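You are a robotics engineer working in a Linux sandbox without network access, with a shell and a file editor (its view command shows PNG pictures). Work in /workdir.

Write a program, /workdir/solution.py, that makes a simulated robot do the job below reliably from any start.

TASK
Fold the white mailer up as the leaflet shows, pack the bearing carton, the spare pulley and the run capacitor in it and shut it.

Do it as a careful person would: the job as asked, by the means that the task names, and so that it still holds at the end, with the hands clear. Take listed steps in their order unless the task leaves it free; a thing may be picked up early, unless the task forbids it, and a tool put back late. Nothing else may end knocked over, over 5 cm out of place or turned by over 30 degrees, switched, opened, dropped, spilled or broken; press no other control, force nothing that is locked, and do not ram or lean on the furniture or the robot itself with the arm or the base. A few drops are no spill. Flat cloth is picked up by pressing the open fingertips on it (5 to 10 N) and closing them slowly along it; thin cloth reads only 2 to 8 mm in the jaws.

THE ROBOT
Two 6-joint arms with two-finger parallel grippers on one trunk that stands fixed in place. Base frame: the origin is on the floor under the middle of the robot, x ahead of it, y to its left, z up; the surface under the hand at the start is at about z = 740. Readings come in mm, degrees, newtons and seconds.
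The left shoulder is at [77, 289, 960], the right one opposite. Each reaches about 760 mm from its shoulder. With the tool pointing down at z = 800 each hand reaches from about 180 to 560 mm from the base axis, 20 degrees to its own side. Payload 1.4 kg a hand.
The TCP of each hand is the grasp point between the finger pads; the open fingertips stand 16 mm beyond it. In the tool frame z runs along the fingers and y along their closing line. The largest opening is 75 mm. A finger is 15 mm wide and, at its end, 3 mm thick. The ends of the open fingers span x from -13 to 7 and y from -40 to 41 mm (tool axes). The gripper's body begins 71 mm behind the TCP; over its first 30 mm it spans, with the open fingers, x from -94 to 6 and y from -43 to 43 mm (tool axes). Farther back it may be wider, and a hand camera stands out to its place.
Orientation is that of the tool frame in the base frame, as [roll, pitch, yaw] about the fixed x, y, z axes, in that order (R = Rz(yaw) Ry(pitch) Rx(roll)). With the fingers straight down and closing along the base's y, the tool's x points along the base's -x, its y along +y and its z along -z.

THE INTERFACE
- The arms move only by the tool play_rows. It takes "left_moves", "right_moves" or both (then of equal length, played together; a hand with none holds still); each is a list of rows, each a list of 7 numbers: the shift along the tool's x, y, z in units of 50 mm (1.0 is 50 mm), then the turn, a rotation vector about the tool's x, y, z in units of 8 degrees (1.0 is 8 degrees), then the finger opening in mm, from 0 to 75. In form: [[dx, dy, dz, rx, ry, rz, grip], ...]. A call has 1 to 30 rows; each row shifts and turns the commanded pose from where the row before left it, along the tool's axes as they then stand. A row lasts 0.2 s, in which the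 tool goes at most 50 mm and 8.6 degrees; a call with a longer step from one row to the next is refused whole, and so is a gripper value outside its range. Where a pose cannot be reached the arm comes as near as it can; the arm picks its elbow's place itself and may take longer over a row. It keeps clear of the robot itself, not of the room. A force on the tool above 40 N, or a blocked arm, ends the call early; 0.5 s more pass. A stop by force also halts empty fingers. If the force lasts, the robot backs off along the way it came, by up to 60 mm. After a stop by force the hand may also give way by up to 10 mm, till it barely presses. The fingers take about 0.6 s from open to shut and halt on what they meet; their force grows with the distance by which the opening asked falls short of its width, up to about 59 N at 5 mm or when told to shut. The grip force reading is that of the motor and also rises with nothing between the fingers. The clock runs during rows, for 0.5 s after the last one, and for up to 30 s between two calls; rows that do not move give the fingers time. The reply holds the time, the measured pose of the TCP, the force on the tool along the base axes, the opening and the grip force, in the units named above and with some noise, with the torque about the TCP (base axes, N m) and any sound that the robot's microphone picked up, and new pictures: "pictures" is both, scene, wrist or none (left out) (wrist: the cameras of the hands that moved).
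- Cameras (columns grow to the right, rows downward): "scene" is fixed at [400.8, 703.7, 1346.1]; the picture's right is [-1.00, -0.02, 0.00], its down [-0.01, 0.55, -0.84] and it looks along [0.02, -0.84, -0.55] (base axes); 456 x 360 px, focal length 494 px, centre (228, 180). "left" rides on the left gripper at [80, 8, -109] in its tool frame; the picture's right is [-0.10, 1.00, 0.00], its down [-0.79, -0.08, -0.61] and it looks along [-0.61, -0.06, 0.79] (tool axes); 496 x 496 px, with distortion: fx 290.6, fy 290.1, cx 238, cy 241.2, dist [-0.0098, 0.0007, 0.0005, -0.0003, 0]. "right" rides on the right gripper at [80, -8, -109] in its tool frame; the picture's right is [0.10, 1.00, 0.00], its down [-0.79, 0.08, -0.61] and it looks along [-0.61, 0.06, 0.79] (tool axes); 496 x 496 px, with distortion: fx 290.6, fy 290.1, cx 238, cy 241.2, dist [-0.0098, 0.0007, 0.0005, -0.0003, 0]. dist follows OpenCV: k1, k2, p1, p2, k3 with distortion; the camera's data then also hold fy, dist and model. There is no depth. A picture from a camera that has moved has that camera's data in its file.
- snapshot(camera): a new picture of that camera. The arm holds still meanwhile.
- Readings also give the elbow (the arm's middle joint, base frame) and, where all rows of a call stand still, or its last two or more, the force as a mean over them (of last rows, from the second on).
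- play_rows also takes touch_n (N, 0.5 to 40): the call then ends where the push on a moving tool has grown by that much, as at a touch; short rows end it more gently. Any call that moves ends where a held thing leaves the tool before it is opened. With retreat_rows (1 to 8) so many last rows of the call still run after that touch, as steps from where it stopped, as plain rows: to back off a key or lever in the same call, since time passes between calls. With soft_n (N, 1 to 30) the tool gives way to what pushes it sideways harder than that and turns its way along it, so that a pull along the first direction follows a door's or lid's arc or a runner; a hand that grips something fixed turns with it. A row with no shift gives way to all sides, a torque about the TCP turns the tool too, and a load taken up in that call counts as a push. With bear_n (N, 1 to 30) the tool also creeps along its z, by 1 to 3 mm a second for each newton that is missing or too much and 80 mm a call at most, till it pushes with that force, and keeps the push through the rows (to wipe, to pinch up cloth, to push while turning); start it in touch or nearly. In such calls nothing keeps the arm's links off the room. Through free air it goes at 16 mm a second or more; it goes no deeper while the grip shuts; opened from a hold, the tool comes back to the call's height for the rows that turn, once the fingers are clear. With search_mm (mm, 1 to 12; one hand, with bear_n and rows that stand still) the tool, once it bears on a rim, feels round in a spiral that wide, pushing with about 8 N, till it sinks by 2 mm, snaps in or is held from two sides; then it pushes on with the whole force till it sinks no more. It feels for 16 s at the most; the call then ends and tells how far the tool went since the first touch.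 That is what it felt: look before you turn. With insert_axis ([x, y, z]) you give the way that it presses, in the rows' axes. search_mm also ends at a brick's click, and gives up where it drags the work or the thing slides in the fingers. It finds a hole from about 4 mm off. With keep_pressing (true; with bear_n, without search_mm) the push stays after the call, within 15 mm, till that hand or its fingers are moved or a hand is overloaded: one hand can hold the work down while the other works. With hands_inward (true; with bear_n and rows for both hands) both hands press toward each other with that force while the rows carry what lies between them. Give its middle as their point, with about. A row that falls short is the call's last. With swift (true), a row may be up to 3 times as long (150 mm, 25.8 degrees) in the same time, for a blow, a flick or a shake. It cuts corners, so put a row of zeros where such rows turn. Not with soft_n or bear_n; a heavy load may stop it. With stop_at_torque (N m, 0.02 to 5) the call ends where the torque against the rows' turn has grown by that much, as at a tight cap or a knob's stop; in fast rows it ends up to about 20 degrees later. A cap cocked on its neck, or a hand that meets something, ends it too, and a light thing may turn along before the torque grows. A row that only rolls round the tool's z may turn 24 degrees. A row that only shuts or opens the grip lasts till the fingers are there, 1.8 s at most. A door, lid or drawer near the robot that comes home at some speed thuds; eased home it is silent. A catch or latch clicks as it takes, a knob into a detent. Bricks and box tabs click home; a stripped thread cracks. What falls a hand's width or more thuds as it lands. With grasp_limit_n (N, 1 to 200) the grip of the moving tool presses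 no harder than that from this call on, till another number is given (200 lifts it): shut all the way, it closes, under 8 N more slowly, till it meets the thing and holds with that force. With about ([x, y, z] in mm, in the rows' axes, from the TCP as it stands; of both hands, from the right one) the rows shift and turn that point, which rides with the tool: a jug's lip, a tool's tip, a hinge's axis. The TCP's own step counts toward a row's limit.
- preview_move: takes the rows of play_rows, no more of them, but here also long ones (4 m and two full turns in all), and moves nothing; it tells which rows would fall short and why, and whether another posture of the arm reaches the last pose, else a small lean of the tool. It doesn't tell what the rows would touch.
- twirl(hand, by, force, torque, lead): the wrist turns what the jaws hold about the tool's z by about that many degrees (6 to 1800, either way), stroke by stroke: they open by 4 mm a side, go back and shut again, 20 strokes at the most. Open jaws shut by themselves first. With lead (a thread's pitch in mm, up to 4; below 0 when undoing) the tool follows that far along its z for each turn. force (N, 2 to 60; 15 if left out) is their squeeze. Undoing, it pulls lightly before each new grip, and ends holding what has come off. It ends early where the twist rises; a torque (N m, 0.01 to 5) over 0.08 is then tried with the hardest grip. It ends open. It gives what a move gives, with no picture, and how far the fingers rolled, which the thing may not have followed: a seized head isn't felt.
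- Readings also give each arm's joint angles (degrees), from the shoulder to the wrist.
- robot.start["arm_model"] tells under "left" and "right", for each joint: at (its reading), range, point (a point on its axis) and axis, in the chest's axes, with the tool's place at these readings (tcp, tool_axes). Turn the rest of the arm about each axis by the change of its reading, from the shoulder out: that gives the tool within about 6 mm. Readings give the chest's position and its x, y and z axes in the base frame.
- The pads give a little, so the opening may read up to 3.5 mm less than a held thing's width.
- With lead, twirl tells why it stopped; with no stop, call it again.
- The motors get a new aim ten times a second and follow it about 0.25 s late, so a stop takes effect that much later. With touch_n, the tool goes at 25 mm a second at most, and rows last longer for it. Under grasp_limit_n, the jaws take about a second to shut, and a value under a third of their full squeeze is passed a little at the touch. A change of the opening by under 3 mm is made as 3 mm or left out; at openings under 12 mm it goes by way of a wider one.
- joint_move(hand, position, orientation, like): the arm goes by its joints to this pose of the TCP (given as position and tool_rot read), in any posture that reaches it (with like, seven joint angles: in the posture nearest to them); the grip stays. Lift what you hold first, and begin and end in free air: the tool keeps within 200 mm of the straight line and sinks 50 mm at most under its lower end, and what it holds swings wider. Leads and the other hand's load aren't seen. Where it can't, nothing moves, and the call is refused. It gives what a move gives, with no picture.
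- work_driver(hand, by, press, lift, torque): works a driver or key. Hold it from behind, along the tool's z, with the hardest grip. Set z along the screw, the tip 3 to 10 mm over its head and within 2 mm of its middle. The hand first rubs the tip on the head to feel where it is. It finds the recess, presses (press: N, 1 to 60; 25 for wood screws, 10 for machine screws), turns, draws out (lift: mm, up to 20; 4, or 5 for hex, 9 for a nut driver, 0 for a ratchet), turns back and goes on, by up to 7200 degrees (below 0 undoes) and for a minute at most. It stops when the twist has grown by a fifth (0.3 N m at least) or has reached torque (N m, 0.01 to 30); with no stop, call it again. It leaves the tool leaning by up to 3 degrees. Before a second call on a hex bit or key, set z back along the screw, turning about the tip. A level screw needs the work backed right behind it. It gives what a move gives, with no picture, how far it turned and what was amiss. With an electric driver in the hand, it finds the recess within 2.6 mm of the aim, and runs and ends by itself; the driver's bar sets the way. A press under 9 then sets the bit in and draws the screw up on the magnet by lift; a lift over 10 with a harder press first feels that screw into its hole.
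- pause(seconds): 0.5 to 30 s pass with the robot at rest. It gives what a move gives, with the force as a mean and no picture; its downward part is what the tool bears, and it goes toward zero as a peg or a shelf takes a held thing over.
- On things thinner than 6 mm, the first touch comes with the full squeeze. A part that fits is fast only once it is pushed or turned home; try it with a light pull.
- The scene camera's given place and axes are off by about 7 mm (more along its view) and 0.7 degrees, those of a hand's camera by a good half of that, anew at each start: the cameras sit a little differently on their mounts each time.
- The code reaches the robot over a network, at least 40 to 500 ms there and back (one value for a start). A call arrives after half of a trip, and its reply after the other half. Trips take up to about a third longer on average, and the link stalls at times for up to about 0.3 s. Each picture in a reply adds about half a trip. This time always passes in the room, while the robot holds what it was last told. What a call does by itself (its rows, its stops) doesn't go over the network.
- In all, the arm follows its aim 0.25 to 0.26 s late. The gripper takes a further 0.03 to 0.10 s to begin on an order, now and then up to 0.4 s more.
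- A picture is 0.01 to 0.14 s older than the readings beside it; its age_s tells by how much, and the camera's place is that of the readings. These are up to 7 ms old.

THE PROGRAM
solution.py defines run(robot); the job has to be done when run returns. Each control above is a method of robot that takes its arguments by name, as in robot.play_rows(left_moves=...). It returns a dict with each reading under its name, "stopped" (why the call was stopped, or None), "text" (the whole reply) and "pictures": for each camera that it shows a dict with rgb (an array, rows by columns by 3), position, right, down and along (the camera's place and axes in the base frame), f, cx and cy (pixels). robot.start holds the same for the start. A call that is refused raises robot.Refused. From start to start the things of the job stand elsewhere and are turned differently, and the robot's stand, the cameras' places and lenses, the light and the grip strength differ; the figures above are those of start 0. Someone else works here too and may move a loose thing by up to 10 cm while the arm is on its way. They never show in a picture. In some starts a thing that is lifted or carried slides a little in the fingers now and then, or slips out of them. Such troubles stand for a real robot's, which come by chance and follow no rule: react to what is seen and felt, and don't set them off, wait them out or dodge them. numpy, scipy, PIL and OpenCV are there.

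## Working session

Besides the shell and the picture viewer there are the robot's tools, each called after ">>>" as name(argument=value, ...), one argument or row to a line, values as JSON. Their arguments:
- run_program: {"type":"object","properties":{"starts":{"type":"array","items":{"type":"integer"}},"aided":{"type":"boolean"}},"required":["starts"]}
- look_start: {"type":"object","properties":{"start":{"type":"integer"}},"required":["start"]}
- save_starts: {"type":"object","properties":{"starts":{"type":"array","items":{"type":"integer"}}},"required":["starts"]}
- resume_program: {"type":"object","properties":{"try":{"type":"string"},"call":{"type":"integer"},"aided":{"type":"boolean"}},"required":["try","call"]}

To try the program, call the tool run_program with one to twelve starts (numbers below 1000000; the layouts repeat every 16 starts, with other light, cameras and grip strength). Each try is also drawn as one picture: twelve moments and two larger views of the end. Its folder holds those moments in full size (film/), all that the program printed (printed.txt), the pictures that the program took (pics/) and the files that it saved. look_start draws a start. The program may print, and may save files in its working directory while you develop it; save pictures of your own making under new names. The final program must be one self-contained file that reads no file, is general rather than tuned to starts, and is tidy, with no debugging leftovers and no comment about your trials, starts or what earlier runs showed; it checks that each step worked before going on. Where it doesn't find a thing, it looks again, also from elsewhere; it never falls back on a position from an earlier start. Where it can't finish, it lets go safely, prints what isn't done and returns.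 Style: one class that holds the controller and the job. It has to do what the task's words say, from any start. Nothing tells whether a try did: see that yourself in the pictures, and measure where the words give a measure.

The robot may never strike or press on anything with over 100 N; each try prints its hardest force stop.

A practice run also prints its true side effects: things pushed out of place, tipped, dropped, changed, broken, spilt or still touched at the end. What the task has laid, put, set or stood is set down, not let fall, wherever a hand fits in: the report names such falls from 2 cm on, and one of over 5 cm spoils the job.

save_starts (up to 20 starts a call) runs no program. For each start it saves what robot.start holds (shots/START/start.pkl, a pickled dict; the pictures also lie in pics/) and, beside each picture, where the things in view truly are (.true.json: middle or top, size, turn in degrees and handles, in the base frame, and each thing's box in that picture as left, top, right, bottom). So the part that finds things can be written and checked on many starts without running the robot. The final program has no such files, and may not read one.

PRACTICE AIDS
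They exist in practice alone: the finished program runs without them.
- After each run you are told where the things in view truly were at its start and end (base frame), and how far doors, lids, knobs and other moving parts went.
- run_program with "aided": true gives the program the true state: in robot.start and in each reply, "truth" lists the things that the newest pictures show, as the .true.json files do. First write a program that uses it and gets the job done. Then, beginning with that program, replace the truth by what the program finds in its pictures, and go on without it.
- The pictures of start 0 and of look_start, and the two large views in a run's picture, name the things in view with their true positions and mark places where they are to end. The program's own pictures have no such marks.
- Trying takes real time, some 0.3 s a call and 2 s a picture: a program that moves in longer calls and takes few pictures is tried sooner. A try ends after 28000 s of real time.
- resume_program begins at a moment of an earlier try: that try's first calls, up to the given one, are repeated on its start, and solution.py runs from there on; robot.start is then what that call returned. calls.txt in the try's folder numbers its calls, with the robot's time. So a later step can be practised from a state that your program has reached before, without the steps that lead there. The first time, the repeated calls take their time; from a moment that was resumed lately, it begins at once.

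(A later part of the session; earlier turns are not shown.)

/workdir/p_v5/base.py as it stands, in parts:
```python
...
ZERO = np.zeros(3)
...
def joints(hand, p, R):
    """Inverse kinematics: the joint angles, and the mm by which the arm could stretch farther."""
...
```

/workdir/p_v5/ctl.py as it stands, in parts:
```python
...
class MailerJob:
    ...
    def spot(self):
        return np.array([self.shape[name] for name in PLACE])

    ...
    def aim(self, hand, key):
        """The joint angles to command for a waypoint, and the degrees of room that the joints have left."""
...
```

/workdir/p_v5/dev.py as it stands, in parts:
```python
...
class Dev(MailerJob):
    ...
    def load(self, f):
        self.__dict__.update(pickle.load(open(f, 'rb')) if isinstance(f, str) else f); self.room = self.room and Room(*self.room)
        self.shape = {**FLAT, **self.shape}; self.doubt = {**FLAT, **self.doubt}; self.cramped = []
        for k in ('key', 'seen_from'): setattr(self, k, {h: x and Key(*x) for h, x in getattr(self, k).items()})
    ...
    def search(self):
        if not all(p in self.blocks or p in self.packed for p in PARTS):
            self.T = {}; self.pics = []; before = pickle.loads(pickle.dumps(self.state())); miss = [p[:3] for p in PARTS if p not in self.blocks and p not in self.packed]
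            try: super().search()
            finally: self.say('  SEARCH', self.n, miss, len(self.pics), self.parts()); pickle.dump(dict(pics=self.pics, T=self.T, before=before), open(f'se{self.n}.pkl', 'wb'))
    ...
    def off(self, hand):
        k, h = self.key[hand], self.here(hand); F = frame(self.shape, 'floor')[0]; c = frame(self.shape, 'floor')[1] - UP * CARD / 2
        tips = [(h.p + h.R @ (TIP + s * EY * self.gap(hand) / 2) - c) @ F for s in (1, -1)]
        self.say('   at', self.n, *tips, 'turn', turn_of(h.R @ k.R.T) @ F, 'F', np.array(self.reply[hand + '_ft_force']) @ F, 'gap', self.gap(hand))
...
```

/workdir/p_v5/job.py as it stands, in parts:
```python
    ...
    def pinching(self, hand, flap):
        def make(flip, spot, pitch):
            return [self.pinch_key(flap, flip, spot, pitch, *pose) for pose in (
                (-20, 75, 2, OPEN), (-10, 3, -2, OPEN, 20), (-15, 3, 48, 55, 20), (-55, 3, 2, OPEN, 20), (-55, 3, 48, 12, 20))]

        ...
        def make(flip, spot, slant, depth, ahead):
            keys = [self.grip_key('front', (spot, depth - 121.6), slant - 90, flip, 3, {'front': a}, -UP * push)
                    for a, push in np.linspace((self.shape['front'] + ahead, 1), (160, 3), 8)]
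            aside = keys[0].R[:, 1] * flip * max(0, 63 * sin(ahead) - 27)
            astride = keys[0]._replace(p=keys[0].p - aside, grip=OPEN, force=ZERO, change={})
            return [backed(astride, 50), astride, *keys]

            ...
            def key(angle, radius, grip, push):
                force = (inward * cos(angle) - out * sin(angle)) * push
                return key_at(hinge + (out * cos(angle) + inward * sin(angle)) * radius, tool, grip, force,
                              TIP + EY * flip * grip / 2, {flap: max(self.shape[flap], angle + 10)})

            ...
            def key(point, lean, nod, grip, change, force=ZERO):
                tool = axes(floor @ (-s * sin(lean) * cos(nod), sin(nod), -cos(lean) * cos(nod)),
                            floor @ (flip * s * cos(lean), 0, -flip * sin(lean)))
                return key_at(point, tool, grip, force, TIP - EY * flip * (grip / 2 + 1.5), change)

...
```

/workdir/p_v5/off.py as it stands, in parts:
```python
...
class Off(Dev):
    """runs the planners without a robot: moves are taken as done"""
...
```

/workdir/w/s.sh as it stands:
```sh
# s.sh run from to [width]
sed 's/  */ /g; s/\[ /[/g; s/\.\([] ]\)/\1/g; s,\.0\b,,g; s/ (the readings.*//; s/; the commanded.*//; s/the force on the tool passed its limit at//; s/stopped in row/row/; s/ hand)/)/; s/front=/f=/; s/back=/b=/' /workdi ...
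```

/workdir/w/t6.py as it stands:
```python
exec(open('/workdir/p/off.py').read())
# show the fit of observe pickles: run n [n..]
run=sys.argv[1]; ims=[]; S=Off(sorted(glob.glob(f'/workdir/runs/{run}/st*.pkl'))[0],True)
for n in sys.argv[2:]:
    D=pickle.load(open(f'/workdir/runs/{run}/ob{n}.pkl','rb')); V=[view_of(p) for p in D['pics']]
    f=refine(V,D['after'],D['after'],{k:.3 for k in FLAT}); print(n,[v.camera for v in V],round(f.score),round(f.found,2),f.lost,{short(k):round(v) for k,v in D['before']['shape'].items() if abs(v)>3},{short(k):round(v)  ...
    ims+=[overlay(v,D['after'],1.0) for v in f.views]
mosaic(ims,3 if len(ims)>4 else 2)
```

View /workdir/runs/057_start30/film.png

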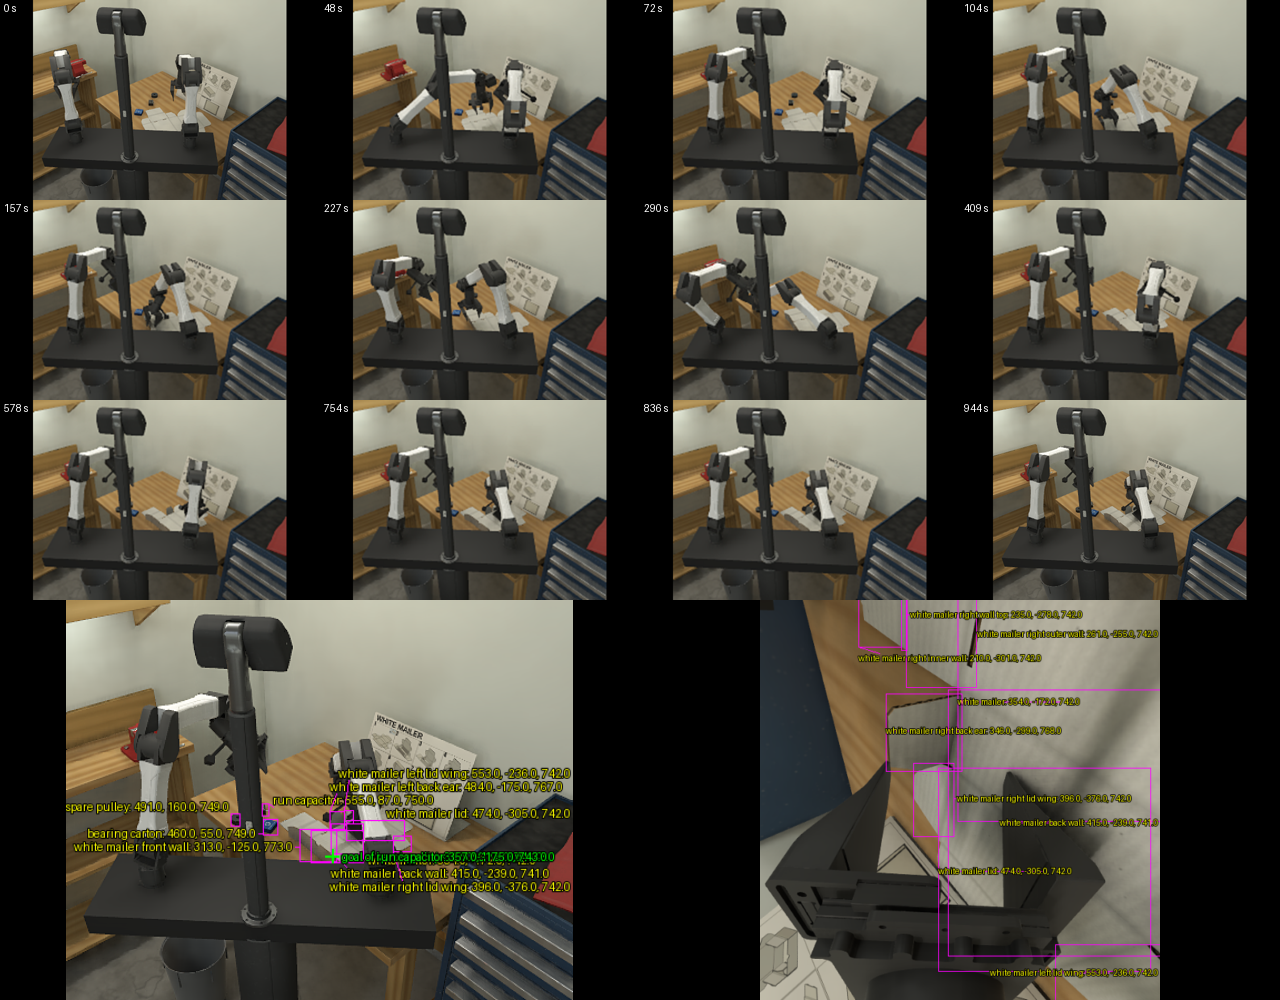

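```bash
cd /workdir; ls runs/057_start30/*.pkl | sed 's/.*\///' | tr '\n' ' ' | tail -c 300; echo; sed -n 78,130p runs/057_start30/out.txt | grep -v REFUSED | cut -c1-200 | head -30; python3 - <<'E'
exec(open('/workdir/p/off.py').read())
for n in (233,):
    D=pickle.load(open(f'/workdir/runs/057_start30/ob{n}.pkl','rb')); print(D['pics'][0]['arms']['right'][3])
fs=sorted(glob.glob('/workdir/runs/057_start30/st*.pkl'),key=lambda x:int(x.split('st')[-1][:-4]))
for f in fs[-4:]:
    c=Off(f,True); k=c.key['right']; print(f[-10:],k.p,k.grip,c.aim('right',k),joints('right',*c.command['right']),c.error['right'][6:12])
E
```

```text
.pkl ob256.pkl ob36.pkl ob42.pkl ob49.pkl ob57.pkl ob65.pkl ob73.pkl ob84.pkl ob94.pkl se39.pkl st131.pkl st140.pkl st172.pkl st179.pkl st186.pkl st194.pkl st200.pkl st211.pkl st219.pkl st227.pkl st233.pkl st39.pkl st49.pkl st526.pkl st57.pkl st646.pkl st65.pkl st73.pkl st84.pkl st94.pkl survey.pkl 
# 233 r 2 [ 351 -168 -138] front=84 lfe=-12 lbe=79 rfe=-12 rbe=74   
== 233 fold the right back ear (793s)
  plan r pinching q7 gap19 (-1, 1) [86. -9.]
TXT 237 stopped in row 1 (right hand): the force on the tool passed its limit at 45 N (the readings are from after the stop); the commanded pose is now the measured one
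TXT 239 right hand out of reach, approached as far as the arm can: row 1 (row 1: joint 4 at its end (1 is at the shoulder); short by 41.0 mm and 7.0 degrees)
TXT 241 right hand out of reach, approached as far as the arm can: row 1 (row 1: joint 4 at its end (1 is at the shoulder); short by 40.0 mm and 7.0 degrees)
TXT 245 right hand out of reach, approached as far as the arm can: row 1 (row 1: joint 4 at its end (1 is at the shoulder); short by 10.0 mm and 3.0 degrees)
TXT 247 right hand out of reach, approached as far as the arm can: row 1 (row 1: joint 4 at its end (1 is at the shoulder); short by 7.0 mm and 0.0 degrees)
TXT 249 right hand out of reach, approached as far as the arm can: row 1 (row 1: joint 4 at its end (1 is at the shoulder); short by 10.0 mm and 3.0 degrees)
TXT 251 right hand out of reach, approached as far as the arm can: row 1 (row 1: joint 4 at its end (1 is at the shoulder); short by 7.0 mm and 0.0 degrees)
TXT 253 right hand out of reach, approached as far as the arm can: row 1 (row 1: joint 4 at its end (1 is at the shoulder); short by 10.0 mm and 3.0 degrees)
TXT 255 right hand out of reach, approached as far as the arm can: row 1 (row 1: joint 4 at its end (1 is at the shoulder); short by 7.0 mm and 0.0 degrees)
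# 256 r 2 [ 345 -173 -137] front=84 lfe=-12 lbe=79 rfe=-12 rbe=151 !! x:8 rbe:-69  
TROUBLE 256 fold the right back ear the right arm is stopped on its way
TXT 257 right hand out of reach, approached as far as the arm can: row 4 (row 4: joint 4 at its end (1 is at the shoulder); short by 13.0 mm and 0.0 degrees)
TXT 259 right hand out of reach, approached as far as the arm can: row 1 (row 1: joint 4 at its end (1 is at the shoulder); short by 14.0 mm and 0.0 degrees)
TXT 261 right hand out of reach, approached as far as the arm can: row 1 (row 1: joint 4 at its end (1 is at the shoulder); short by 14.0 mm and 0.0 degrees)
TXT 263 right hand out of reach, approached as far as the arm can: row 1 (row 1: joint 4 at its end (1 is at the shoulder); short by 11.0 mm and 2.0 degrees)
TXT 265 right hand out of reach, approached as far as the arm can: row 1 (row 1: joint 4 at its end (1 is at the shoulder); short by 7.0 mm and 0.0 degrees)
TXT 267 right hand out of reach, approached as far as the arm can: row 1 (row 1: joint 4 at its end (1 is at the shoulder); short by 12.0 mm and 2.0 degrees)
TXT 269 right hand out of reach, approached as far as the arm can: row 1 (row 1: joint 4 at its end (1 is at the shoulder); short by 6.0 mm and 0.0 degrees)
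TXT 271 right hand out of reach, approached as far as the arm can: row 1 (row 1: joint 4 at its end (1 is at the shoulder); short by 11.0 mm and 2.0 degrees)
TXT 273 right hand out of reach, approached as far as the arm can: row 1 (row 1: joint 4 at its end (1 is at the shoulder); short by 7.0 mm and 0.0 degrees)
TROUBLE 274 fold the right back ear the right arm is stopped on its way
TXT 275 right hand out of reach, approached as far as the arm can: row 4 (row 4: joint 4 at its end (1 is at the shoulder); short by 14.0 mm and 0.0 degrees)
TXT 277 right hand out of reach, approached as far as the arm can: row 1 (row 1: joint 4 at its end (1 is at the shoulder); short by 14.0 mm and 0.0 degrees)
TXT 279 right hand out of reach, approached as far as the arm can: row 1 (row 1: joint 4 at its end (1 is at the shoulder); short by 13.0 mm and 0.0 degrees)
TXT 281 right hand out of reach, approached as far as the arm can: row 1 (row 1: joint 4 at its end (1 is at the shoulder); short by 11.0 mm and 4.0 degrees)
TXT 283 right hand out of reach, approached as far as the arm can: row 1 (row 1: joint 4 at its end (1 is at the shoulder); short by 7.0 mm and 0.0 degrees)
TXT 285 right hand out of reach, approached as far as the arm can: row 1 (row 1: joint 4 at its end (1 is at the shoulder); short by 11.0 mm and 4.0 degrees)
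[ -2.2  14.4  34.5  38.2 -11.1  44.8]
/st227.pkl [ 328.2 -309.   832.7] 75.0 (array([ -3.2,  13.7,  35.2,  38.8, -10.1,  44.3]), np.float64(29.691185950378355)) (array([ -3.2,  13.7,  35.2,  38.8, -10.1,  44.3]), np.float64(220.98488560183932)) [-0.2  1.   0.5 -2.5  3.3 -0.2]
/st233.pkl [ 331.9 -306.1  832.7] 75.0 (array([ -2.2,  13.8,  35. ,  38.3, -10.8,  44.9]), np.float64(30.464654418951284)) (array([ -2.2,  13.8,  35. ,  38.3, -10.8,  44.9]), np.float64(220.33948068201818)) [-0.2  1.   0.5 -2.5  3.3 -0.2]
/st526.pkl [ 379.6 -269.3  785.3] 75.0 (array([ 14.5,  68.7, -29.8,  94. , -32.6,  64.8]), np.float64(-6.0242087927467765)) (array([ 14.5,  68.7, -29.8,  94. , -32.6,  64.8]), np.float64(37.623045382121575)) [-0.2  1.   0.5 -2.5  3.3 -0.2]
/st646.pkl [ 381.2 -267.5  785.4] 75.0 (array([ 14.6,  68.5, -30. ,  94. , -32.3,  65.6]), np.float64(-5.951680375671401)) (array([ 14.6,  68.5, -30. ,  94. , -32.3,  65.6]), np.float64(37.21903861888859)) [-0.2  1.   0.5 -2.5  3.3 -0.2]
```

```bash
cd /workdir; python3 - <<'E'
exec(open('/workdir/p/off.py').read())
for run,n,flap,v in (('057_start30',233,'right back ear',((-1,1),86,-9)),('057_start30',227,'right back ear',((-1,1),85,-9)),('057_start30',186,'left back ear',((1,1),85,0)),('057_start17',273,'right back ear',((-1,1),85,8)),('057_start17',214,'left back ear',((-1,1),85,0))):
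    c=Off(f'/workdir/runs/{run}/st{n}.pkl',True); m=c.pinching('right',flap); print(run,n,c.spot())
    for k in m.make(*v): print('   ',c.aim('right',k._replace(force=ZERO))[0],c.aim('right',k)[0])
E
grep -h -B1 "TXT" runs/057_start{0,7,12,13,8,25}/out.txt | grep -v "^--" | sed 's/ (the readings.*//; s/the force on the tool passed its limit at//' | grep -v "^#\|^==" | cut -c1-130 | head -70
```

```text
057_start30 233 [ 352.8 -170.2 -137.7]
    [ -2.4  13.8  34.9  38.3 -10.8  44.8] [ -2.4  13.8  34.9  38.3 -10.8  44.8]
    [-5.6 23.5 45.  15.4 -7.6 41.9] [ -5.6  27.6  48.1  16.9 -11.3  41.2]
    [ 12.2  61.4 -13.   83.7 -33.5  66.7] [ 12.2  65.6 -12.2  69.1 -29.3  71.6]
    [  2.1  29.7  33.   25.  -11.1  49.3] [  2.1  34.3  36.3  25.8 -13.7  49. ]
    [ 15.7  75.8 -39.   96.8 -31.2  69.7] [ 15.7  80.5 -38.1  80.8 -27.2  74.9]
057_start30 227 [ 352.9 -169.7 -137.6]
    [ -2.2  13.8  35.   38.3 -10.8  44.9] [ -2.2  13.8  35.   38.3 -10.8  44.9]
    [-5.4 23.5 45.1 15.4 -7.6 42.1] [ -5.4  27.6  48.2  16.9 -11.3  41.4]
    [ 12.4  61.4 -13.   83.8 -33.4  66.8] [ 12.4  65.6 -12.2  69.1 -29.3  71.7]
    [  2.3  29.6  33.1  25.  -11.1  49.5] [  2.3  34.3  36.4  25.8 -13.7  49.2]
    [ 15.9  75.8 -39.   96.8 -31.1  69.8] [ 15.9  80.5 -38.   80.8 -27.1  75. ]
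057_start30 186 [ 344.5 -177.9 -137.8]
    [ 12.7  48.2 -18.8  60.8  -1.7  60.5] [ 12.7  48.2 -18.8  60.8  -1.7  60.5]
    [ 14.1  60.8 -24.7  57.7  -3.6  61.9] [ 14.1  66.9 -21.6  51.6  -4.3  62.5]
    [  1.1  39.5  37.9 -25.6  26.8  60. ] [  1.1  45.4  42.  -16.4  18.6  55.8]
    [10.5 49.  -2.1 43.4 -1.6 58.3] [10.5 54.4  0.9 38.5 -2.6 58.5]
    [ -5.7  39.4  46.5 -30.8  30.9  53.6] [ -5.7  44.6  49.9 -22.2  20.9  49.5]
057_start17 273 [ 351.8 -181.  -143.8]
    [-10.5  14.6  35.2  42.2   2.3  42.2] [-10.5  14.6  35.2  42.2   2.3  42.2]
    [-14.2  24.7  44.4  20.5   4.8  38.1] [-14.2  28.6  47.1  20.3  -2.   38. ]
    [  4.5  59.3  -5.6  78.2 -17.2  67.9] [  4.5  63.3  -5.   63.8 -16.2  71.5]
    [-5.8 30.4 33.6 27.7  3.  46.8] [-5.8 34.9 36.6 27.4 -3.3 47.1]
    [  8.4  71.4 -27.   88.2 -14.2  70.5] [  8.4  75.8 -26.3  72.5 -13.4  74. ]
057_start17 214 [ 356.4 -186.1 -141.8]
    [  21.4   36.7    0.3   45.9   -0.2 -107.9] [  21.4   36.7    0.3   45.9   -0.2 -107.9]
    [  22.3   49.8   -3.9   41.    -1.4 -107. ] [  22.3   56.    -0.    40.1    4.3 -106.5]
    [  12.7   32.5   56.1  -49.1   18.  -108.8] [  12.7   38.6   61.   -32.1   17.4 -103.9]
    [  19.9   39.    15.8   28.2   -0.2 -109.4] [  19.9   44.6   19.6   29.     5.2 -108.5]
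    [   6.7   34.9   66.4  -60.1   22.1 -113.6] [   6.7   40.4   70.4  -42.5   20.  -108.8]
TXT 68 stopped in row 9 (right hand): the held thing left the tool; the commanded pose is now the measured one
TXT 70 stopped in row 1 (right hand): the held thing left the tool; the commanded pose is now the measured one
TXT 164 stopped in row 11 (right hand):  40 N
  plan r pinching q7 gap12 (-1, 1) [ 86. -23.]
TXT 172 stopped in row 12 (right hand):  40 N
TXT 176 stopped in row 11 (right hand):  45 N
  plan l rolling q22 gap19 1 [-2. 51. 26. 32.]
TXT 407 heard: click, click
  plan r rolling q11 gap12 -1 [ 1. 50. 35. 28.]
TXT 425 stopped in row 9 (right hand):  40 N
TXT 441 heard: click, click
TXT 461 left hand out of reach, approached as far as the arm can: row 3 (row 3: joint 4, 6 at its end (1 is at the shoulder); shor
TXT 463 left hand out of reach, approached as far as the arm can: row 3 (row 3: joint 4, 6 at its end (1 is at the shoulder); shor
TXT 465 left hand out of reach, approached as far as the arm can: row 2 (row 2: joint 4, 6 at its end (1 is at the shoulder); shor
TXT 467 left hand out of reach, approached as far as the arm can: row 2 (row 2: joint 4, 6 at its end (1 is at the shoulder); shor
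TXT 469 left hand out of reach, approached as far as the arm can: row 2 (row 2: joint 4, 6 at its end (1 is at the shoulder); shor
TXT 471 left hand out of reach, approached as far as the arm can: row 2 (row 2: joint 4, 6 at its end (1 is at the shoulder); shor
  plan r tucking q5 gap1 -1 [20. -5.]
TXT 656 stopped in row 6 (right hand): the held thing left the tool; the commanded pose is now the measured one
TXT 660 stopped in row 4 (right hand): the held thing left the tool; the commanded pose is now the measured one
  plan r pinching q16 gap31 (1, -1) [35.  0.]
TXT 52 stopped in row 8 (right hand):  40 N
  plan r pinching q15 gap32 (1, -1) [35.  0.]
TXT 67 stopped in row 1 (right hand):  40 N
  plan r pinching q7 gap26 (-1, 1) [87. -2.]
TXT 210 stopped in row 19 (right hand):  41 N
  plan r pinching q6 gap26 (-1, 1) [85.  0.]
TXT 218 stopped in row 15 (right hand):  42 N
  plan l rolling q29 gap15 1 [ 2. 55. 25. 33.]
TXT 304 stopped in row 2 (left hand): the held thing left the tool; the commanded pose is now the measured one
TXT 312 heard: click, click
  plan r rolling q10 gap5 -1 [-3. 40. 15. 32.]
TXT 340 heard: click, click stopped in row 2 (right hand): the held thing left the tool; the commanded pose is now the measured on
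  plan r tucking q7 gap4 -1 [ 6. -7.]
TXT 530 stopped in row 2 (right hand): the held thing left the tool; the commanded pose is now the measured one
  plan l pinching q7 gap26 (-1, 1) [ 35. -10.]
TXT 93 stopped in row 1 (left hand):  40 N
  plan r pinching q6 gap9 (1, 1) [ 86. -25.]
TXT 198 stopped in row 22 (right hand): the arm was blocked (hand on something outside); the commanded pose is now the measured on
  plan r pinching q7 gap13 (1, 1) [ 85. -24.]
TXT 205 stopped in row 23 (right hand): the arm was blocked (hand on something outside); the commanded pose is now the measured on
  plan r pinching q7 gap15 (1, 1) [ 84. -22.]
TXT 212 stopped in row 22 (right hand): the arm was blocked (hand on something outside); the commanded pose is now the measured on
  plan r pinching q7 gap17 (1, 1) [ 84. -22.]
TXT 219 stopped in row 22 (right hand): the arm was blocked (hand on something outside); the commanded pose is now the measured on
TXT 278 left hand out of reach, approached as far as the arm can: row 18 (row 18: the arm would meet the robot's body; short by 4.
TXT 280 left hand out of reach, approached as far as the arm can: row 2 (row 2: the arm would meet the robot's body; short by 4.0 
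TXT 282 left hand out of reach, approached as far as the arm can: row 1 (row 1: the arm would meet the robot's body; short by 4.0 
TXT 284 left hand out of reach, approached as far as the arm can: row 1 (row 1: the arm would meet the robot's body; short by 3.0 
TXT 286 left hand out of reach, approached as far as the arm can: row 8 (row 8: the arm would meet the robot's body; short by 6.0 
TXT 288 left hand out of reach, approached as far as the arm can: row 1 (row 1: the arm would meet the robot's body; short by 5.0 
TXT 290 left hand out of reach, approached as far as the arm can: row 1 (row 1: the arm would meet the robot's body; short by 5.0 
  plan r rolling q23 gap0 -1 [-7. 40. 12. 38.]
TXT 404 stopped in row 3 (right hand): the held thing left the tool; the commanded pose is now the measured one
TXT 416 heard: click, click
  plan l rolling q12 gap11 1 [ 0. 52. 20. 28.]
TXT 451 heard: click, click
TXT 647 stopped in row 5 (left hand): the held thing left the tool; the commanded pose is now the measured one
  plan r pinching q9 gap35 (-1, 1) [85.  0.]
TXT 189 stopped in row 21 (right hand): the arm was blocked (hand on something outside); the commanded pose is now the measured on
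  plan r pinching q9 gap33 (-1, 1) [85.  0.]
TXT 196 stopped in row 21 (right hand): the arm was blocked (hand on something outside); the commanded pose is now the measured on
  plan l rolling q16 gap20 1 [-2. 52. 30. 28.]
TXT 361 stopped in row 4 (left hand): the held thing left the tool; the commanded pose is now the measured one
TXT 370 heard: click, click
  plan r rolling q7 gap10 -1 [-7. 46. 13. 32.]
TXT 411 heard: click, click
TXT 445 left hand out of reach, approached as far as the arm can: row 21 (row 21: joint 6 at its end (1 is at the shoulder); short
TXT 448 left hand out of reach, approached as far as the arm can: row 1 (row 1: joint 4, 6 at its end (1 is at the shoulder); shor
TXT 451 left hand out of reach, approached as far as the arm can: row 1 (row 1: joint 4, 6 at its end (1 is at the shoulder); shor
```

```bash
cd /workdir; cat > w/ears.py <<'E'
import sys,re,glob
for d in sorted(glob.glob(f'/workdir/runs/{sys.argv[1]}*')):
    out={}; what=None; mark=''
    for l in open(d+'/out.txt'):
        if l.startswith('=='):
            what={'raise the front':'front','fold the left':'lbe','fold the right':'rbe','tilt the back':'back'}.get(' '.join(l.split()[2:5])); cur=out.setdefault(what,[]); cur.append(['',''])
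        elif what:
            if l.startswith('TXT') and 'left the tool' not in l: cur[-1][1]+='F' if 'force on' in l else 'B' if 'blocked' in l else 'R' if 'reach' in l else '?'
            elif 'SLIDE' in l: cur[-1][1]+='s'
            elif 'TROUBLE' in l: cur[-1][1]+='T'
            elif 'plan' in l and 'overb' in l: cur[-1][1]+='o'
            elif l.startswith('#'):
                m=re.search(rf' {what}=(-?\d+)',l.split('!!')[0]); cur[-1][0]=m[1] if m else '0'
    print(d.split('/')[-1][4:],' | '.join(f"{k} "+' '.join(a+b[:4] for a,b in v) for k,v in out.items() if k))
E
python3 w/ears.py 057; python3 w/ears.py 054
```

```text
start0 front 6 18 31 79o 85o | lbe 6s 19 26 59 80 | rbe 0F 0FF 9s 27 40s 73 84s | back 33s 41s
start12 front 6sss 18 25 23F 43 80o 85o | lbe 7 18 24 24sT 35s 37B 39B 41B 73B 82 | rbe 9 21 34 66 79 | back 36RRRR
start13 front 6 18 29 79o 83o 87o | lbe 7s 12 12 12 21s 34 60B 79B | rbe 8 20 34 62 81 | back 36
start17 front 4 6 21 32 43 56 69 82so 85o | lbe 9 19 27F 63s 81B | rbe 7 19 28 36 60F 68F 69F 69F 70F 70F 71F 71sF 71F 71F 71sF 71sF 71F 72sF 72F 72sF
start25 front 6 18 28 30o 80o 83o | lbe 0T 0T 9s 18 28 35 37B 34B 74 83 | rbe 7 18 30 61 82 | back 38
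start30 front 5 17 24 34 77o 85o | lbe 7s 20F 28s 37B 69 69F 80 | rbe 9 22 35 74 151FRRR | back RRRR
start7 front 4 8F 19 18F 29 79o 84o | lbe 7s 20 32 63 80 | rbe 7 20 32 64 79F 79F | back 40
start8 front 5 18 18F 27 79o 84o | lbe 10s 25 36 57 46F 60B 78 83 | rbe 0RRRR 6 17 26 36 40F 70 80F | back 30 40
start0 front 6 19 24F 79o 83o | lbe 9s 21ssss 33 34 36 39B 69 69F 79 84s 84 | rbe 9ssss 22 35 72 84 65F? | back 34
start12 front 5ssss 18 24 42 80o 85o | lbe 0sT 0T 0T 0T 0T 0T 0T 0T 0T 0T 0T 0T 0T 0T 0T 0T 0T 0T 0T 0T
start13 front 6 14F 22 79o 82o 87o | lbe 8sF 12 13 21 33F 61B 78B 84 83T 83T 83TT 83T 83T 83TT 83T 83T 83TT | rbe 8 22 34 62 78 84 | back 37
start15 front 6s 18 28 38 31 46 80o 85o | lbe 9s 22 36 73 79F 80F 80 0 | rbe 9 15 24 34 34B 38B 72 85 90T 0 | back 38
start2 front 7 6F 19 31 31F 57 70 82sRo 86o | lbe 8 12 20 33 33B 60B 78B 84B 83 0 | rbe 6 12 24 61 81 85? 0 | back 41
start4 front 5 18 25 33 34F 39 42 80o 86o | lbe 8 18 28 33 32 39 40F 69 148F 84 0 | rbe 0T 9s 22F 33 34sB 38sB 39sB 41sB 58 78 83 83? 0 | back 33RRR 33RRR 31sT 38
start7 front 5 19 31 54 79o 85o | lbe 0FFT 0T 0T 0T 0T 0T 0T 0T 0T 0T 0T 0T 0T 0T 0T 0T 0T 0T 0T 0T
start8 front 5 18 18F 26 79o 82o 86o | lbe 10s 23 34 44 75 82 78 | rbe 7 17 27 36 32 42 14F 18 23 32 33 38 72 80F 75T | back 29s 40
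```

```bash
cd /workdir; sh w/s.sh 057_start25 240 500 150 | grep -v "plan . \(sliding\|dragging\)" | head -70
```

```text
# 244 r 2 [361 -208 -145] f=84 lfe=-16 lbe=83 rfe=-14 rbe=7 run:5/49 g[70]
 plan r pinching q7 gap21 (-1, 1) [86 -8]
# 252 r 2 [364 -205 -145] f=84 lfe=-16 lbe=82 rfe=-14 rbe=18 run:5/49 g[68]
 plan r pinching q7 gap21 (-1, 1) [85 -9]
# 260 r 2 [368 -201 -145] f=84 lfe=-16 lbe=82 rfe=-14 rbe=30 run:5/49 g[70]
 plan r pinching q6 gap20 (-1, 1) [85 -12]
# 266 r 2 [369 -201 -145] f=84 lfe=-16 lbe=82 rfe=-14 rbe=61 run:5/49 
 plan r pinching q6 gap20 (-1, 1) [85 -12]
# 272 r 2 [369 -201 -145] f=84 lfe=-16 lbe=82 rfe=-14 rbe=82 run:5/49 
 plan r lifting q6 gap15 1 [33 89 87]
# 287 r 5 [369 -201 -145] f=84 b=38 lfe=-14 lbe=82 rfe=-13 rbe=82 run:11/-71 g[2]
 DRAG 287 bearing carton [404 15] [254 -132]
# 291 l 2 [369 -201 -145] f=84 b=38 lfe=-14 lbe=82 rfe=-13 rbe=82 run:11/82 
# 297 l 2 [369 -201 -145] f=84 b=38 lfe=-14 lbe=82 rfe=-13 rbe=82 run:9/82 
 SLIDE 297 [380 -195 -92]
# 301 r 2 [369 -201 -145] f=84 b=38 lfe=-14 lbe=82 rfe=-13 rbe=82 !! y:4 
# 308 r 2 [384 -194 -92] f=85 b=35 lfe=-14 lbe=82 rfe=-13 rbe=82 g[2]
 SLIDE 308 [380 -165 -92]
# 317 r 2 [383 -167 -92] f=86 b=34 lfe=-14 lbe=82 rfe=-13 rbe=82 g[2]
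 plan r holding_front q35 gap16 -1 [47 22]
# 321 r 2 [383 -167 -92] f=86 b=34 lfe=-14 lbe=82 rfe=-13 rbe=82 
# 327 l 2 [385 -167 -92] f=86 b=34 lfe=-14 lbe=82 rfe=-13 rbe=81 g[2]
 plan l sweeping q31 gap12 1 [-92 35 -8]
# 335 r 2 [380 -167 -93] f=86 b=34 lfe=80 lbe=82 rfe=-13 rbe=81 
 SLIDE 335 [380 -150 -92]
# 340 r 3 [380 -167 -93] f=86 b=34 lfe=80 lbe=82 rfe=-13 rbe=81 
# 350 r 3 [380 -152 -92] f=86 b=34 lfe=80 lbe=82 rfe=-13 rbe=81 run:3/-11 g[2]
 SLIDE 350 [380 -150 -92]
# 353 r 2 [380 -152 -92] f=86 b=34 lfe=80 lbe=82 rfe=-13 rbe=81 run:3/-11 
# 362 r 3 [381 -152 -92] f=86 b=34 lfe=80 lbe=82 rfe=-13 rbe=81 run:3/-11 g[2]
 plan l holding_front q34 gap15 1 [49 22]
# 366 l 2 [381 -152 -92] f=86 b=34 lfe=80 lbe=82 rfe=-13 rbe=81 run:3/-11 
# 372 r 2 [383 -152 -92] f=86 b=34 lfe=80 lbe=82 rfe=-13 rbe=81 run:3/-11 g[2]
 plan r sweeping q27 gap11 1 [-92 30 -10]
# 386 l 5 [382 -152 -90] f=84 b=34 lfe=80 lbe=82 rfe=84 rbe=81 run:3/-11 
 plan r lifting q6 gap5 1 [43 85 90]
# 390 r 2 [382 -152 -90] f=84 b=34 lfe=80 lbe=82 rfe=84 rbe=81 run:3/-11 
# 397 l 2 [383 -150 -90] f=84 b=90 lfe=80 lbe=82 rfe=84 rbe=85 run:3/-11 g[2]
 plan l rolling q12 gap11 1 [0 52 20 28]
TXT 410 the left forearm leant on something, up to 14 N
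TXT 411 the left forearm leant on something, up to 13 N
TXT 412 the left forearm leant on something, up to 10 N
TXT 413 the left forearm leant on something, up to 6 N
TXT 414 the left forearm leant on something, up to 11 N
TROUBLE 414 make the first side wall the left flap did not roll over
# 425 r 5 [322 -285 -58] f=84 b=46 lfe=81 lbe=83 lo=46 lw=-55 rfe=83 rbe=82 !! x:61 y:135 yaw:-32 lt:49 li:49 lw:55 bea:56/-34 run:3/-11 g[0]
TROUBLE 425 make the first side wall the mailer is not recognised
# 434 r 5 [322 -285 -58] f=84 b=46 lfe=81 lbe=83 lo=46 lw=-55 rfe=83 rbe=82 !! x:61 y:135 yaw:-32 lt:49 li:49 lw:55 bea:56/-34 run:3/-11 
TROUBLE 434 make the first side wall the mailer is not recognised
# 443 r 5 [322 -285 -58] f=84 b=46 lfe=81 lbe=83 lo=46 lw=-55 rfe=83 rbe=82 !! x:61 y:135 yaw:-32 lt:49 li:49 lw:55 bea:56/-34 run:3/-11 
TROUBLE 443 make the first side wall the mailer is not recognised
# 452 r 5 [322 -285 -58] f=84 b=46 lfe=81 lbe=83 lo=46 lw=-55 rfe=83 rbe=82 !! x:61 y:135 yaw:-32 lt:49 li:49 lw:55 bea:56/-34 run:3/-11 
TROUBLE 452 make the first side wall the mailer is not recognised
# 461 r 5 [322 -285 -58] f=84 b=46 lfe=81 lbe=83 lo=46 lw=-55 rfe=83 rbe=82 !! x:61 y:135 yaw:-32 lt:49 li:49 lw:55 bea:56/-34 run:3/-11 
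TROUBLE 461 make the first side wall the mailer is not recognised
# 470 r 5 [322 -285 -58] f=84 b=46 lfe=81 lbe=83 lo=46 lw=-55 rfe=83 rbe=82 !! x:61 y:135 yaw:-32 lt:49 li:49 lw:55 bea:56/-34 run:3/-11 
TROUBLE 470 make the first side wall the mailer is not recognised
# 479 r 5 [322 -285 -58] f=84 b=46 lfe=81 lbe=83 lo=46 lw=-55 rfe=83 rbe=82 !! x:61 y:135 yaw:-32 lt:49 li:49 lw:55 bea:56/-34 run:3/-11 
TROUBLE 479 make the first side wall the mailer is not recognised
# 488 r 5 [322 -285 -58] f=84 b=46 lfe=81 lbe=83 lo=46 lw=-55 rfe=83 rbe=82 !! x:61 y:135 yaw:-32 lt:49 li:49 lw:55 bea:56/-34 run:3/-11 
TROUBLE 488 make the first side wall the mailer is not recognised
STUCK could not make the first side wall: the mailer is not recognised
END 488 2075s, in calls 1477s
```

```bash
cd /workdir; sed -n 392,420p runs/057_start25/calls.txt | tr '\n' ';'; ls runs/057_start25/film; ls runs/057_start25/pics | tail -60 | tr '\n' ' ' | cut -c1-600; python3 w/t6.py 057_start25 397 425
```

```text
392 1112.9 s play_rows;393 1114.2 s play_rows;394 1118.0 s play_rows;395 1119.5 s play_rows;396 1119.8 s snapshot;397 1120.4 s snapshot;398 1127.2 s play_rows;399 1128.7 s play_rows;400 1131.4 s play_rows;401 1132.9 s play_rows;402 1139.8 s play_rows;403 1141.4 s play_rows;404 1144.2 s play_rows;405 1146.1 s play_rows;406 1147.6 s play_rows;407 1149.0 s play_rows;408 1150.9 s play_rows;409 1152.6 s play_rows;410 1154.4 s play_rows;411 1155.7 s play_rows;412 1157.0 s play_rows;413 1158.3 s play_rows;414 1161.2 s play_rows;415 1169.9 s play_rows;416 1173.6 s play_rows;417 1178.3 s play_rows;418 1178.7 s snapshot;419 1179.2 s snapshot;420 1190.0 s play_rows;00_0s.png
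01_65s.png
02_112s.png
03_191s.png
04_270s.png
05_429s.png
06_593s.png
07_865s.png
08_987s.png
09_1120s.png
10_1332s.png
11_1675s.png
490_right.json 490_right.png 491_left.json 491_left.png 493_right.json 493_right.png 496_right.json 496_right.png 498_right.json 498_right.png 500_right.json 500_right.png 501_left.json 501_left.png 503_right.json 503_right.png 505_right.json 505_right.png 508_right.json 508_right.png 510_right.json 510_right.png 511_left.json 511_left.png 513_right.json 513_right.png 515_right.json 515_right.png 517_right.json 517_right.png 520_right.json 520_right.png 521_left.json 521_left.png 523_right.json 523_right.png 525_right.json 525_right.png 527_right.json 527_right.png 529_right.json 529_right.png
397 ['left', 'scene'] 79 0.77 [] {'x': 383, 'y': -152, 'yaw': -90, 'front': 84, 'back': 90, 'lfe': 80, 'lbe': 82, 'rfe': 84, 'rbe': 85} {'x': 383, 'y': -150, 'yaw': -90, 'front': 85, 'back': 90, 'lfe': 80, 'lbe': 82, 'rfe': 84, 'rbe': 86}
425 ['right', 'left', 'right', 'right', 'right'] -709 0.01 ['front', 'back', 'lid', 'tuck', 'left front ear', 'left back ear', 'left outer', 'left top', 'left inner', 'left wing', 'right front ear', 'right back ear', 'right outer', 'right top', 'right inner', 'right wing'] {'x': 383, 'y': -150, 'yaw': -90, 'front': 85, 'back': 50, 'lfe': 80, 'lbe': 82, 'lo': 50, 'lt': 50, 'li': 50, 'rfe': 84, 'rbe': 86} {'x': 383, 'y': -150, 'yaw': -90, 'front': 85, 'back': 50, 'lfe': 80, 'lbe': 82, 'lo': 50, 'lt': 50, 'li': 50, 'rfe': 84, 'rbe': 86}
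```

View /workdir/w/v.png

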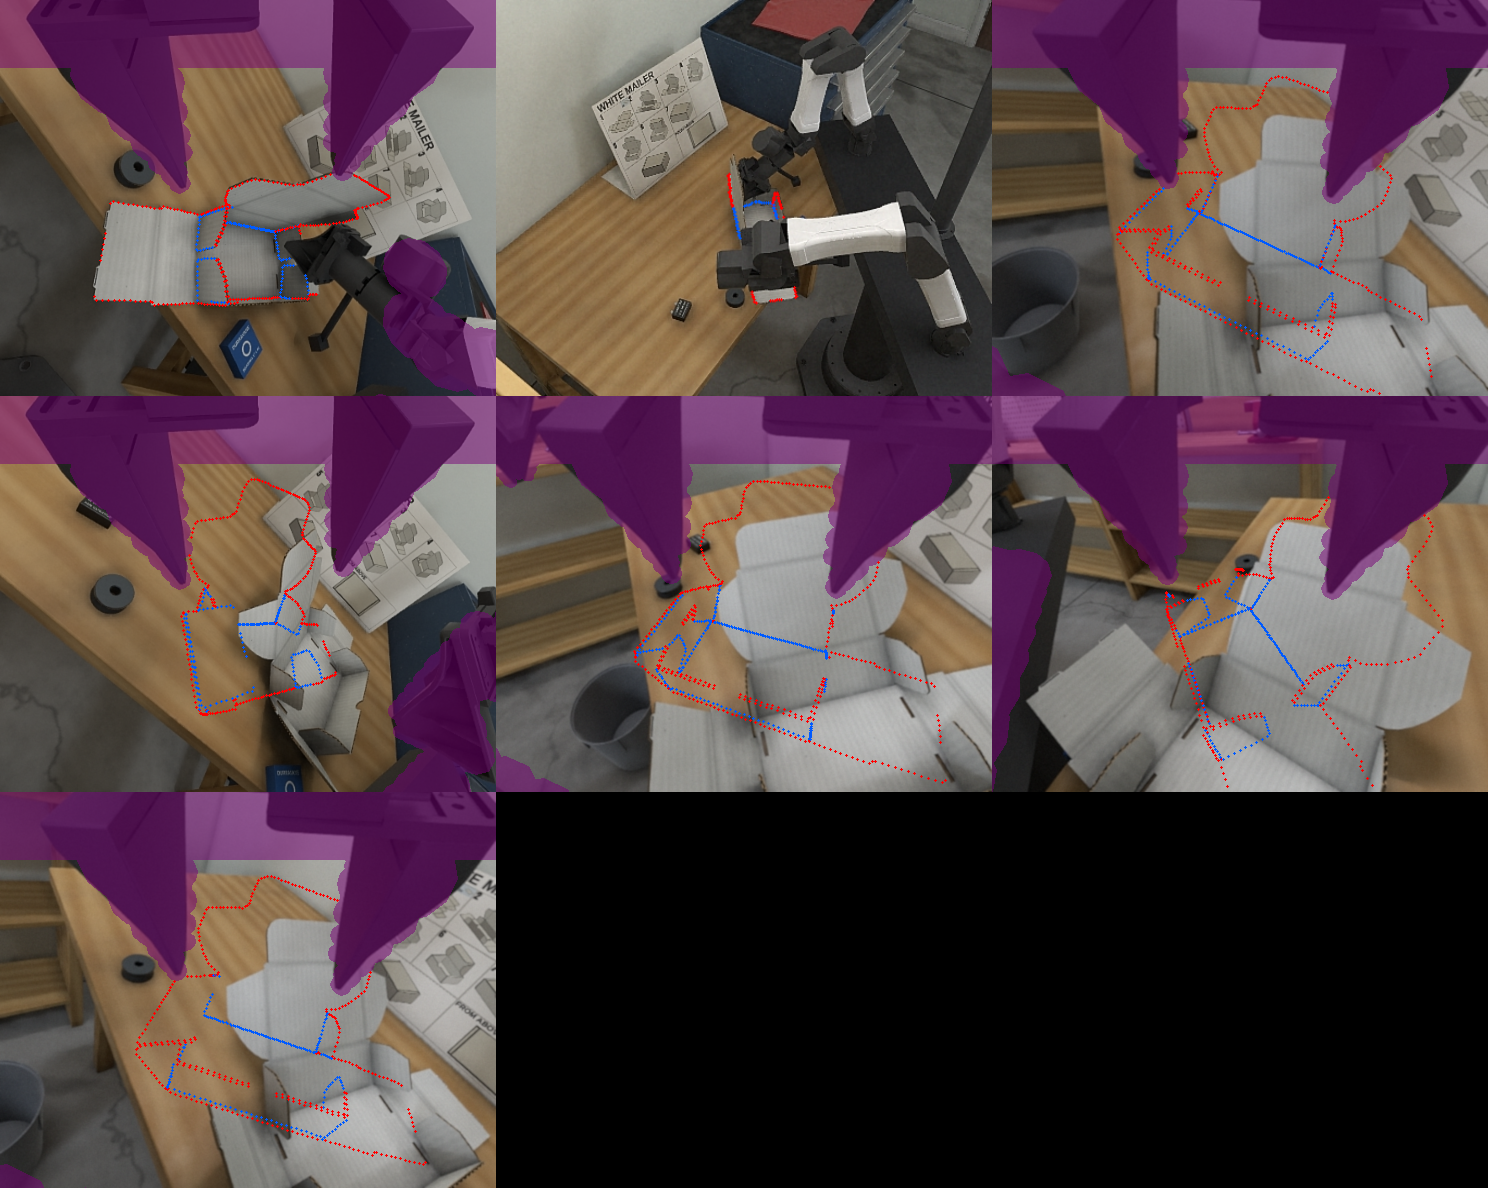

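```bash
cd /workdir; sh w/s.sh 057_start8 285 700 170 | grep -v "plan . \(sliding\|dragging\)" | head -60
```

```text
# 290 l 2 [401 145 -85] f=86 b=36 lfe=-8 lbe=82 rfe=-8 rbe=80 g[2]
 plan l sweeping q30 gap12 -1 [-92 33 -6]
# 305 r 5 [396 144 -85] f=84 b=36 lfe=83 lbe=82 rfe=-8 rbe=80 
 plan l holding_front q35 gap10 1 [54 25]
# 309 l 2 [396 145 -86] f=84 b=36 lfe=83 lbe=82 rfe=-8 rbe=80 run:2/-16 
# 316 r 2 [397 144 -86] f=85 b=36 lfe=83 lbe=82 rfe=-8 rbe=80 run:4/44 g[2]
 plan r sweeping q33 gap13 -1 [-93 29 -0]
# 330 l 5 [392 143 -85] f=84 b=36 lfe=83 lbe=82 rfe=80 rbe=80 
 plan l lifting q7 gap7 -1 [46 84 90]
# 333 l 2 [393 143 -85] f=84 b=36 lfe=83 lbe=82 rfe=80 rbe=80 
# 340 r 2 [391 144 -85] f=84 b=90 lfe=83 lbe=84 rfe=80 rbe=80 g[2]
 plan r rolling q17 gap13 -1 [-5 55 19 30]
TROUBLE 357 make the first side wall the right flap did not roll over
# 366 l 4 [345 283 -123] f=79 b=42 tuck=-9 lfe=82 lbe=87 lw=4 rfe=79 rbe=80 ro=44 rw=-16 TIPPED !! x:9 y:-8 yaw:2 back:-19 lid:15 rw:28 run:4/37 g[0]
 DRAG 366 spare pulley [602 200] [452 -70]
 plan l fetching q7 gap-3 0 [37 15 1]
# 374 l 4 [345 283 -122] f=79 b=42 lfe=82 lbe=87 rfe=79 rbe=80 ro=44 rw=-16 TIPPED !! x:10 y:-8 yaw:2 back:-19 lid:30 tuck:-7 lbe:-10 lw:8 rw:28 
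TROUBLE 379 make the first side wall the spare pulley was not caught
# 386 l 4 [339 279 -126] f=79 b=42 lid=8 tuck=-4 lfe=82 lbe=86 lw=5 rfe=79 rbe=80 ro=44 rw=-14 TIPPED !! x:4 y:-4 back:-7 lbe:-13 run:2/22 g[0]
# 393 l 4 [339 266 -126] f=79 b=42 tuck=-5 lfe=83 lbe=86 rfe=79 rbe=80 ro=44 rw=-11 TIPPED !! y:-4 back:-7 lid:11 lbe:-15 rt:5 run:1/13 
# 403 l 4 [330 257 -122] f=78 b=40 tuck=-5 lfe=83 lbe=86 rfe=79 rbe=80 ro=43 rw=-12 TIPPED !! y:-4 back:-8 lid:11 lbe:-16 rt:5 run:1/13 
# 410 l 4 [330 256 -122] f=78 b=40 tuck=-5 lfe=83 lbe=86 rfe=79 rbe=80 ro=43 rw=-12 TIPPED !! x:4 back:-8 lid:11 rt:5 run:10/88 
# 420 l 4 [320 258 -118] f=78 b=40 tuck=-5 lfe=83 lbe=86 rfe=79 rbe=79 ro=43 rw=-12 TIPPED !! x:4 back:-8 lid:11 rt:5 run:10/85 
# 423 l 2 [320 257 -117] f=78 b=40 tuck=-4 lfe=83 lbe=86 rfe=79 rbe=78 ro=41 rt=6 rw=-11 TIPPED !! x:5 back:-8 lid:11 run:10/88 
# 432 l 4 [313 258 -114] f=77 b=39 tuck=-4 lfe=83 lbe=86 rfe=79 rbe=79 ro=42 rw=-10 TIPPED !! x:6 back:-11 lid:16 lw:5 rt:5 run:10/88 
# 435 l 2 [314 258 -114] f=77 b=39 tuck=-5 lfe=83 lbe=86 rfe=79 rbe=77 ro=41 rt=6 rw=-10 TIPPED !! x:6 back:-11 lid:16 lw:6 run? 
# 444 l 4 [308 260 -112] f=77 b=38 tuck=-6 lfe=83 lbe=86 rfe=79 rbe=79 ro=42 rw=-10 TIPPED !! x:6 back:-11 lid:16 lw:6 rt:5 run? 
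 SEARCH 458 ['run'] 8 run?
# 463 l 2 [308 260 -112] f=77 b=38 tuck=-7 lfe=83 lbe=86 rfe=79 rbe=79 ro=41 rt=5 rw=-10 TIPPED !! x:6 back:-11 lid:16 lw:6 run? 
# 472 l 4 [301 266 -111] f=77 b=38 tuck=-7 lfe=83 lbe=86 rfe=79 rbe=79 ro=42 rw=-11 TIPPED !! x:5 back:-10 lid:15 lw:5 rt:5 run? 
 SEARCH 485 ['run'] 8 run?
# 489 l 2 [301 266 -110] f=77 b=38 tuck=-7 lfe=83 lbe=86 rfe=79 rbe=79 ro=40 rt=5 rw=-11 TIPPED !! x:5 back:-10 lid:15 lw:5 run? 
# 499 l 4 [297 269 -108] f=77 b=38 tuck=-7 lfe=83 lbe=86 rfe=79 rbe=79 ro=42 rw=-11 TIPPED !! x:5 back:-9 lid:14 rt:5 run? 
 SEARCH 512 ['run'] 8 run:368/-48
# 516 l 2 [298 268 -108] f=77 b=38 tuck=-7 lfe=83 lbe=86 rfe=79 rbe=77 ro=40 rt=5 rw=-11 TIPPED !! x:5 back:-10 lid:14 run:368/-48 
# 525 l 4 [296 262 -105] f=77 b=39 tuck=-7 lfe=83 lbe=86 rfe=79 rbe=79 ro=42 rw=-11 TIPPED !! x:4 back:-9 lid:14 lbe:-6 rt:5 run? 
 SEARCH 539 ['run'] 8 run?
TXT 541 left hand out of reach, approached as far as the arm can: row 8 (row 8: the arm can't take that pose from this posture; short by 23 mm and 6 degrees)
TXT 544 left hand out of reach, approached as far as the arm can: row 7 (row 7: joint 4 at its end (1 is at the shoulder); short by 5 mm and 1 degrees)
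TXT 546 left hand out of reach, approached as far as the arm can: row 1 (row 1: joint 4 at its end (1 is at the shoulder); short by 6 mm and 0 degrees)
TXT 548 left hand out of reach, approached as far as the arm can: row 1 (row 1: joint 4 at its end (1 is at the shoulder); short by 11 mm and 3 degrees)
TXT 550 left hand out of reach, approached as far as the arm can: row 1 (row 1: joint 4 at its end (1 is at the shoulder); short by 4 mm and 0 degrees)
TROUBLE 551 make the first side wall the left arm is stopped on its way
TXT 552 left hand out of reach, approached as far as the arm can: row 2 (row 2: joint 4 at its end (1 is at the shoulder); short by 7 mm and 3 degrees)
TXT 554 left hand out of reach, approached as far as the arm can: row 1 (row 1: joint 4 at its end (1 is at the shoulder); short by 6 mm and 0 degrees)
TXT 556 left hand out of reach, approached as far as the arm can: row 1 (row 1: joint 4 at its end (1 is at the shoulder); short by 5 mm and 2 degrees)
TXT 558 left hand out of reach, approached as far as the arm can: row 1 (row 1: joint 4 at its end (1 is at the shoulder); short by 6 mm and 0 degrees)
TXT 560 left hand out of reach, approached as far as the arm can: row 1 (row 1: joint 4 at its end (1 is at the shoulder); short by 4 mm and 2 degrees)
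TXT 562 left hand out of reach, approached as far as the arm can: row 1 (row 1: joint 4 at its end (1 is at the shoulder); short by 6 mm and 0 degrees)
TXT 564 left hand out of reach, approached as far as the arm can: row 1 (row 1: joint 4 at its end (1 is at the shoulder); short by 8 mm and 2 degrees)
TXT 566 left hand out of reach, approached as far as the arm can: row 1 (row 1: joint 4 at its end (1 is at the shoulder); short by 6 mm and 0 degrees)
TXT 568 left hand out of reach, approached as far as the arm can: row 1 (row 1: joint 4 at its end (1 is at the shoulder); short by 7 mm and 1 degrees)
TXT 570 left hand out of reach, approached as far as the arm can: row 2 (row 2: joint 4 at its end (1 is at the shoulder); short by 9 mm and 1 degrees)
TXT 572 left hand out of reach, approached as far as the arm can: row 1 (row 1: joint 4 at its end (1 is at the shoulder); short by 8 mm and 2 degrees)
TXT 574 left hand out of reach, approached as far as the arm can: row 2 (row 2: joint 4 at its end (1 is at the shoulder); short by 9 mm and 0 degrees)
TROUBLE 575 make the first side wall the left arm is stopped on its way
TXT 576 left hand out of reach, approached as far as the arm can: row 2 (row 2: joint 4 at its end (1 is at the shoulder); short by 10 mm and 3 degrees)
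TXT 578 left hand out of reach, approached as far as the arm can: row 1 (row 1: joint 4 at its end (1 is at the shoulder); short by 5 mm and 0 degrees)
TXT 580 left hand out of reach, approached as far as the arm can: row 1 (row 1: joint 4 at its end (1 is at the shoulder); short by 4 mm and 2 degrees)
TXT 582 left hand out of reach, approached as far as the arm can: row 1 (row 1: joint 4 at its end (1 is at the shoulder); short by 6 mm and 0 degrees)
```

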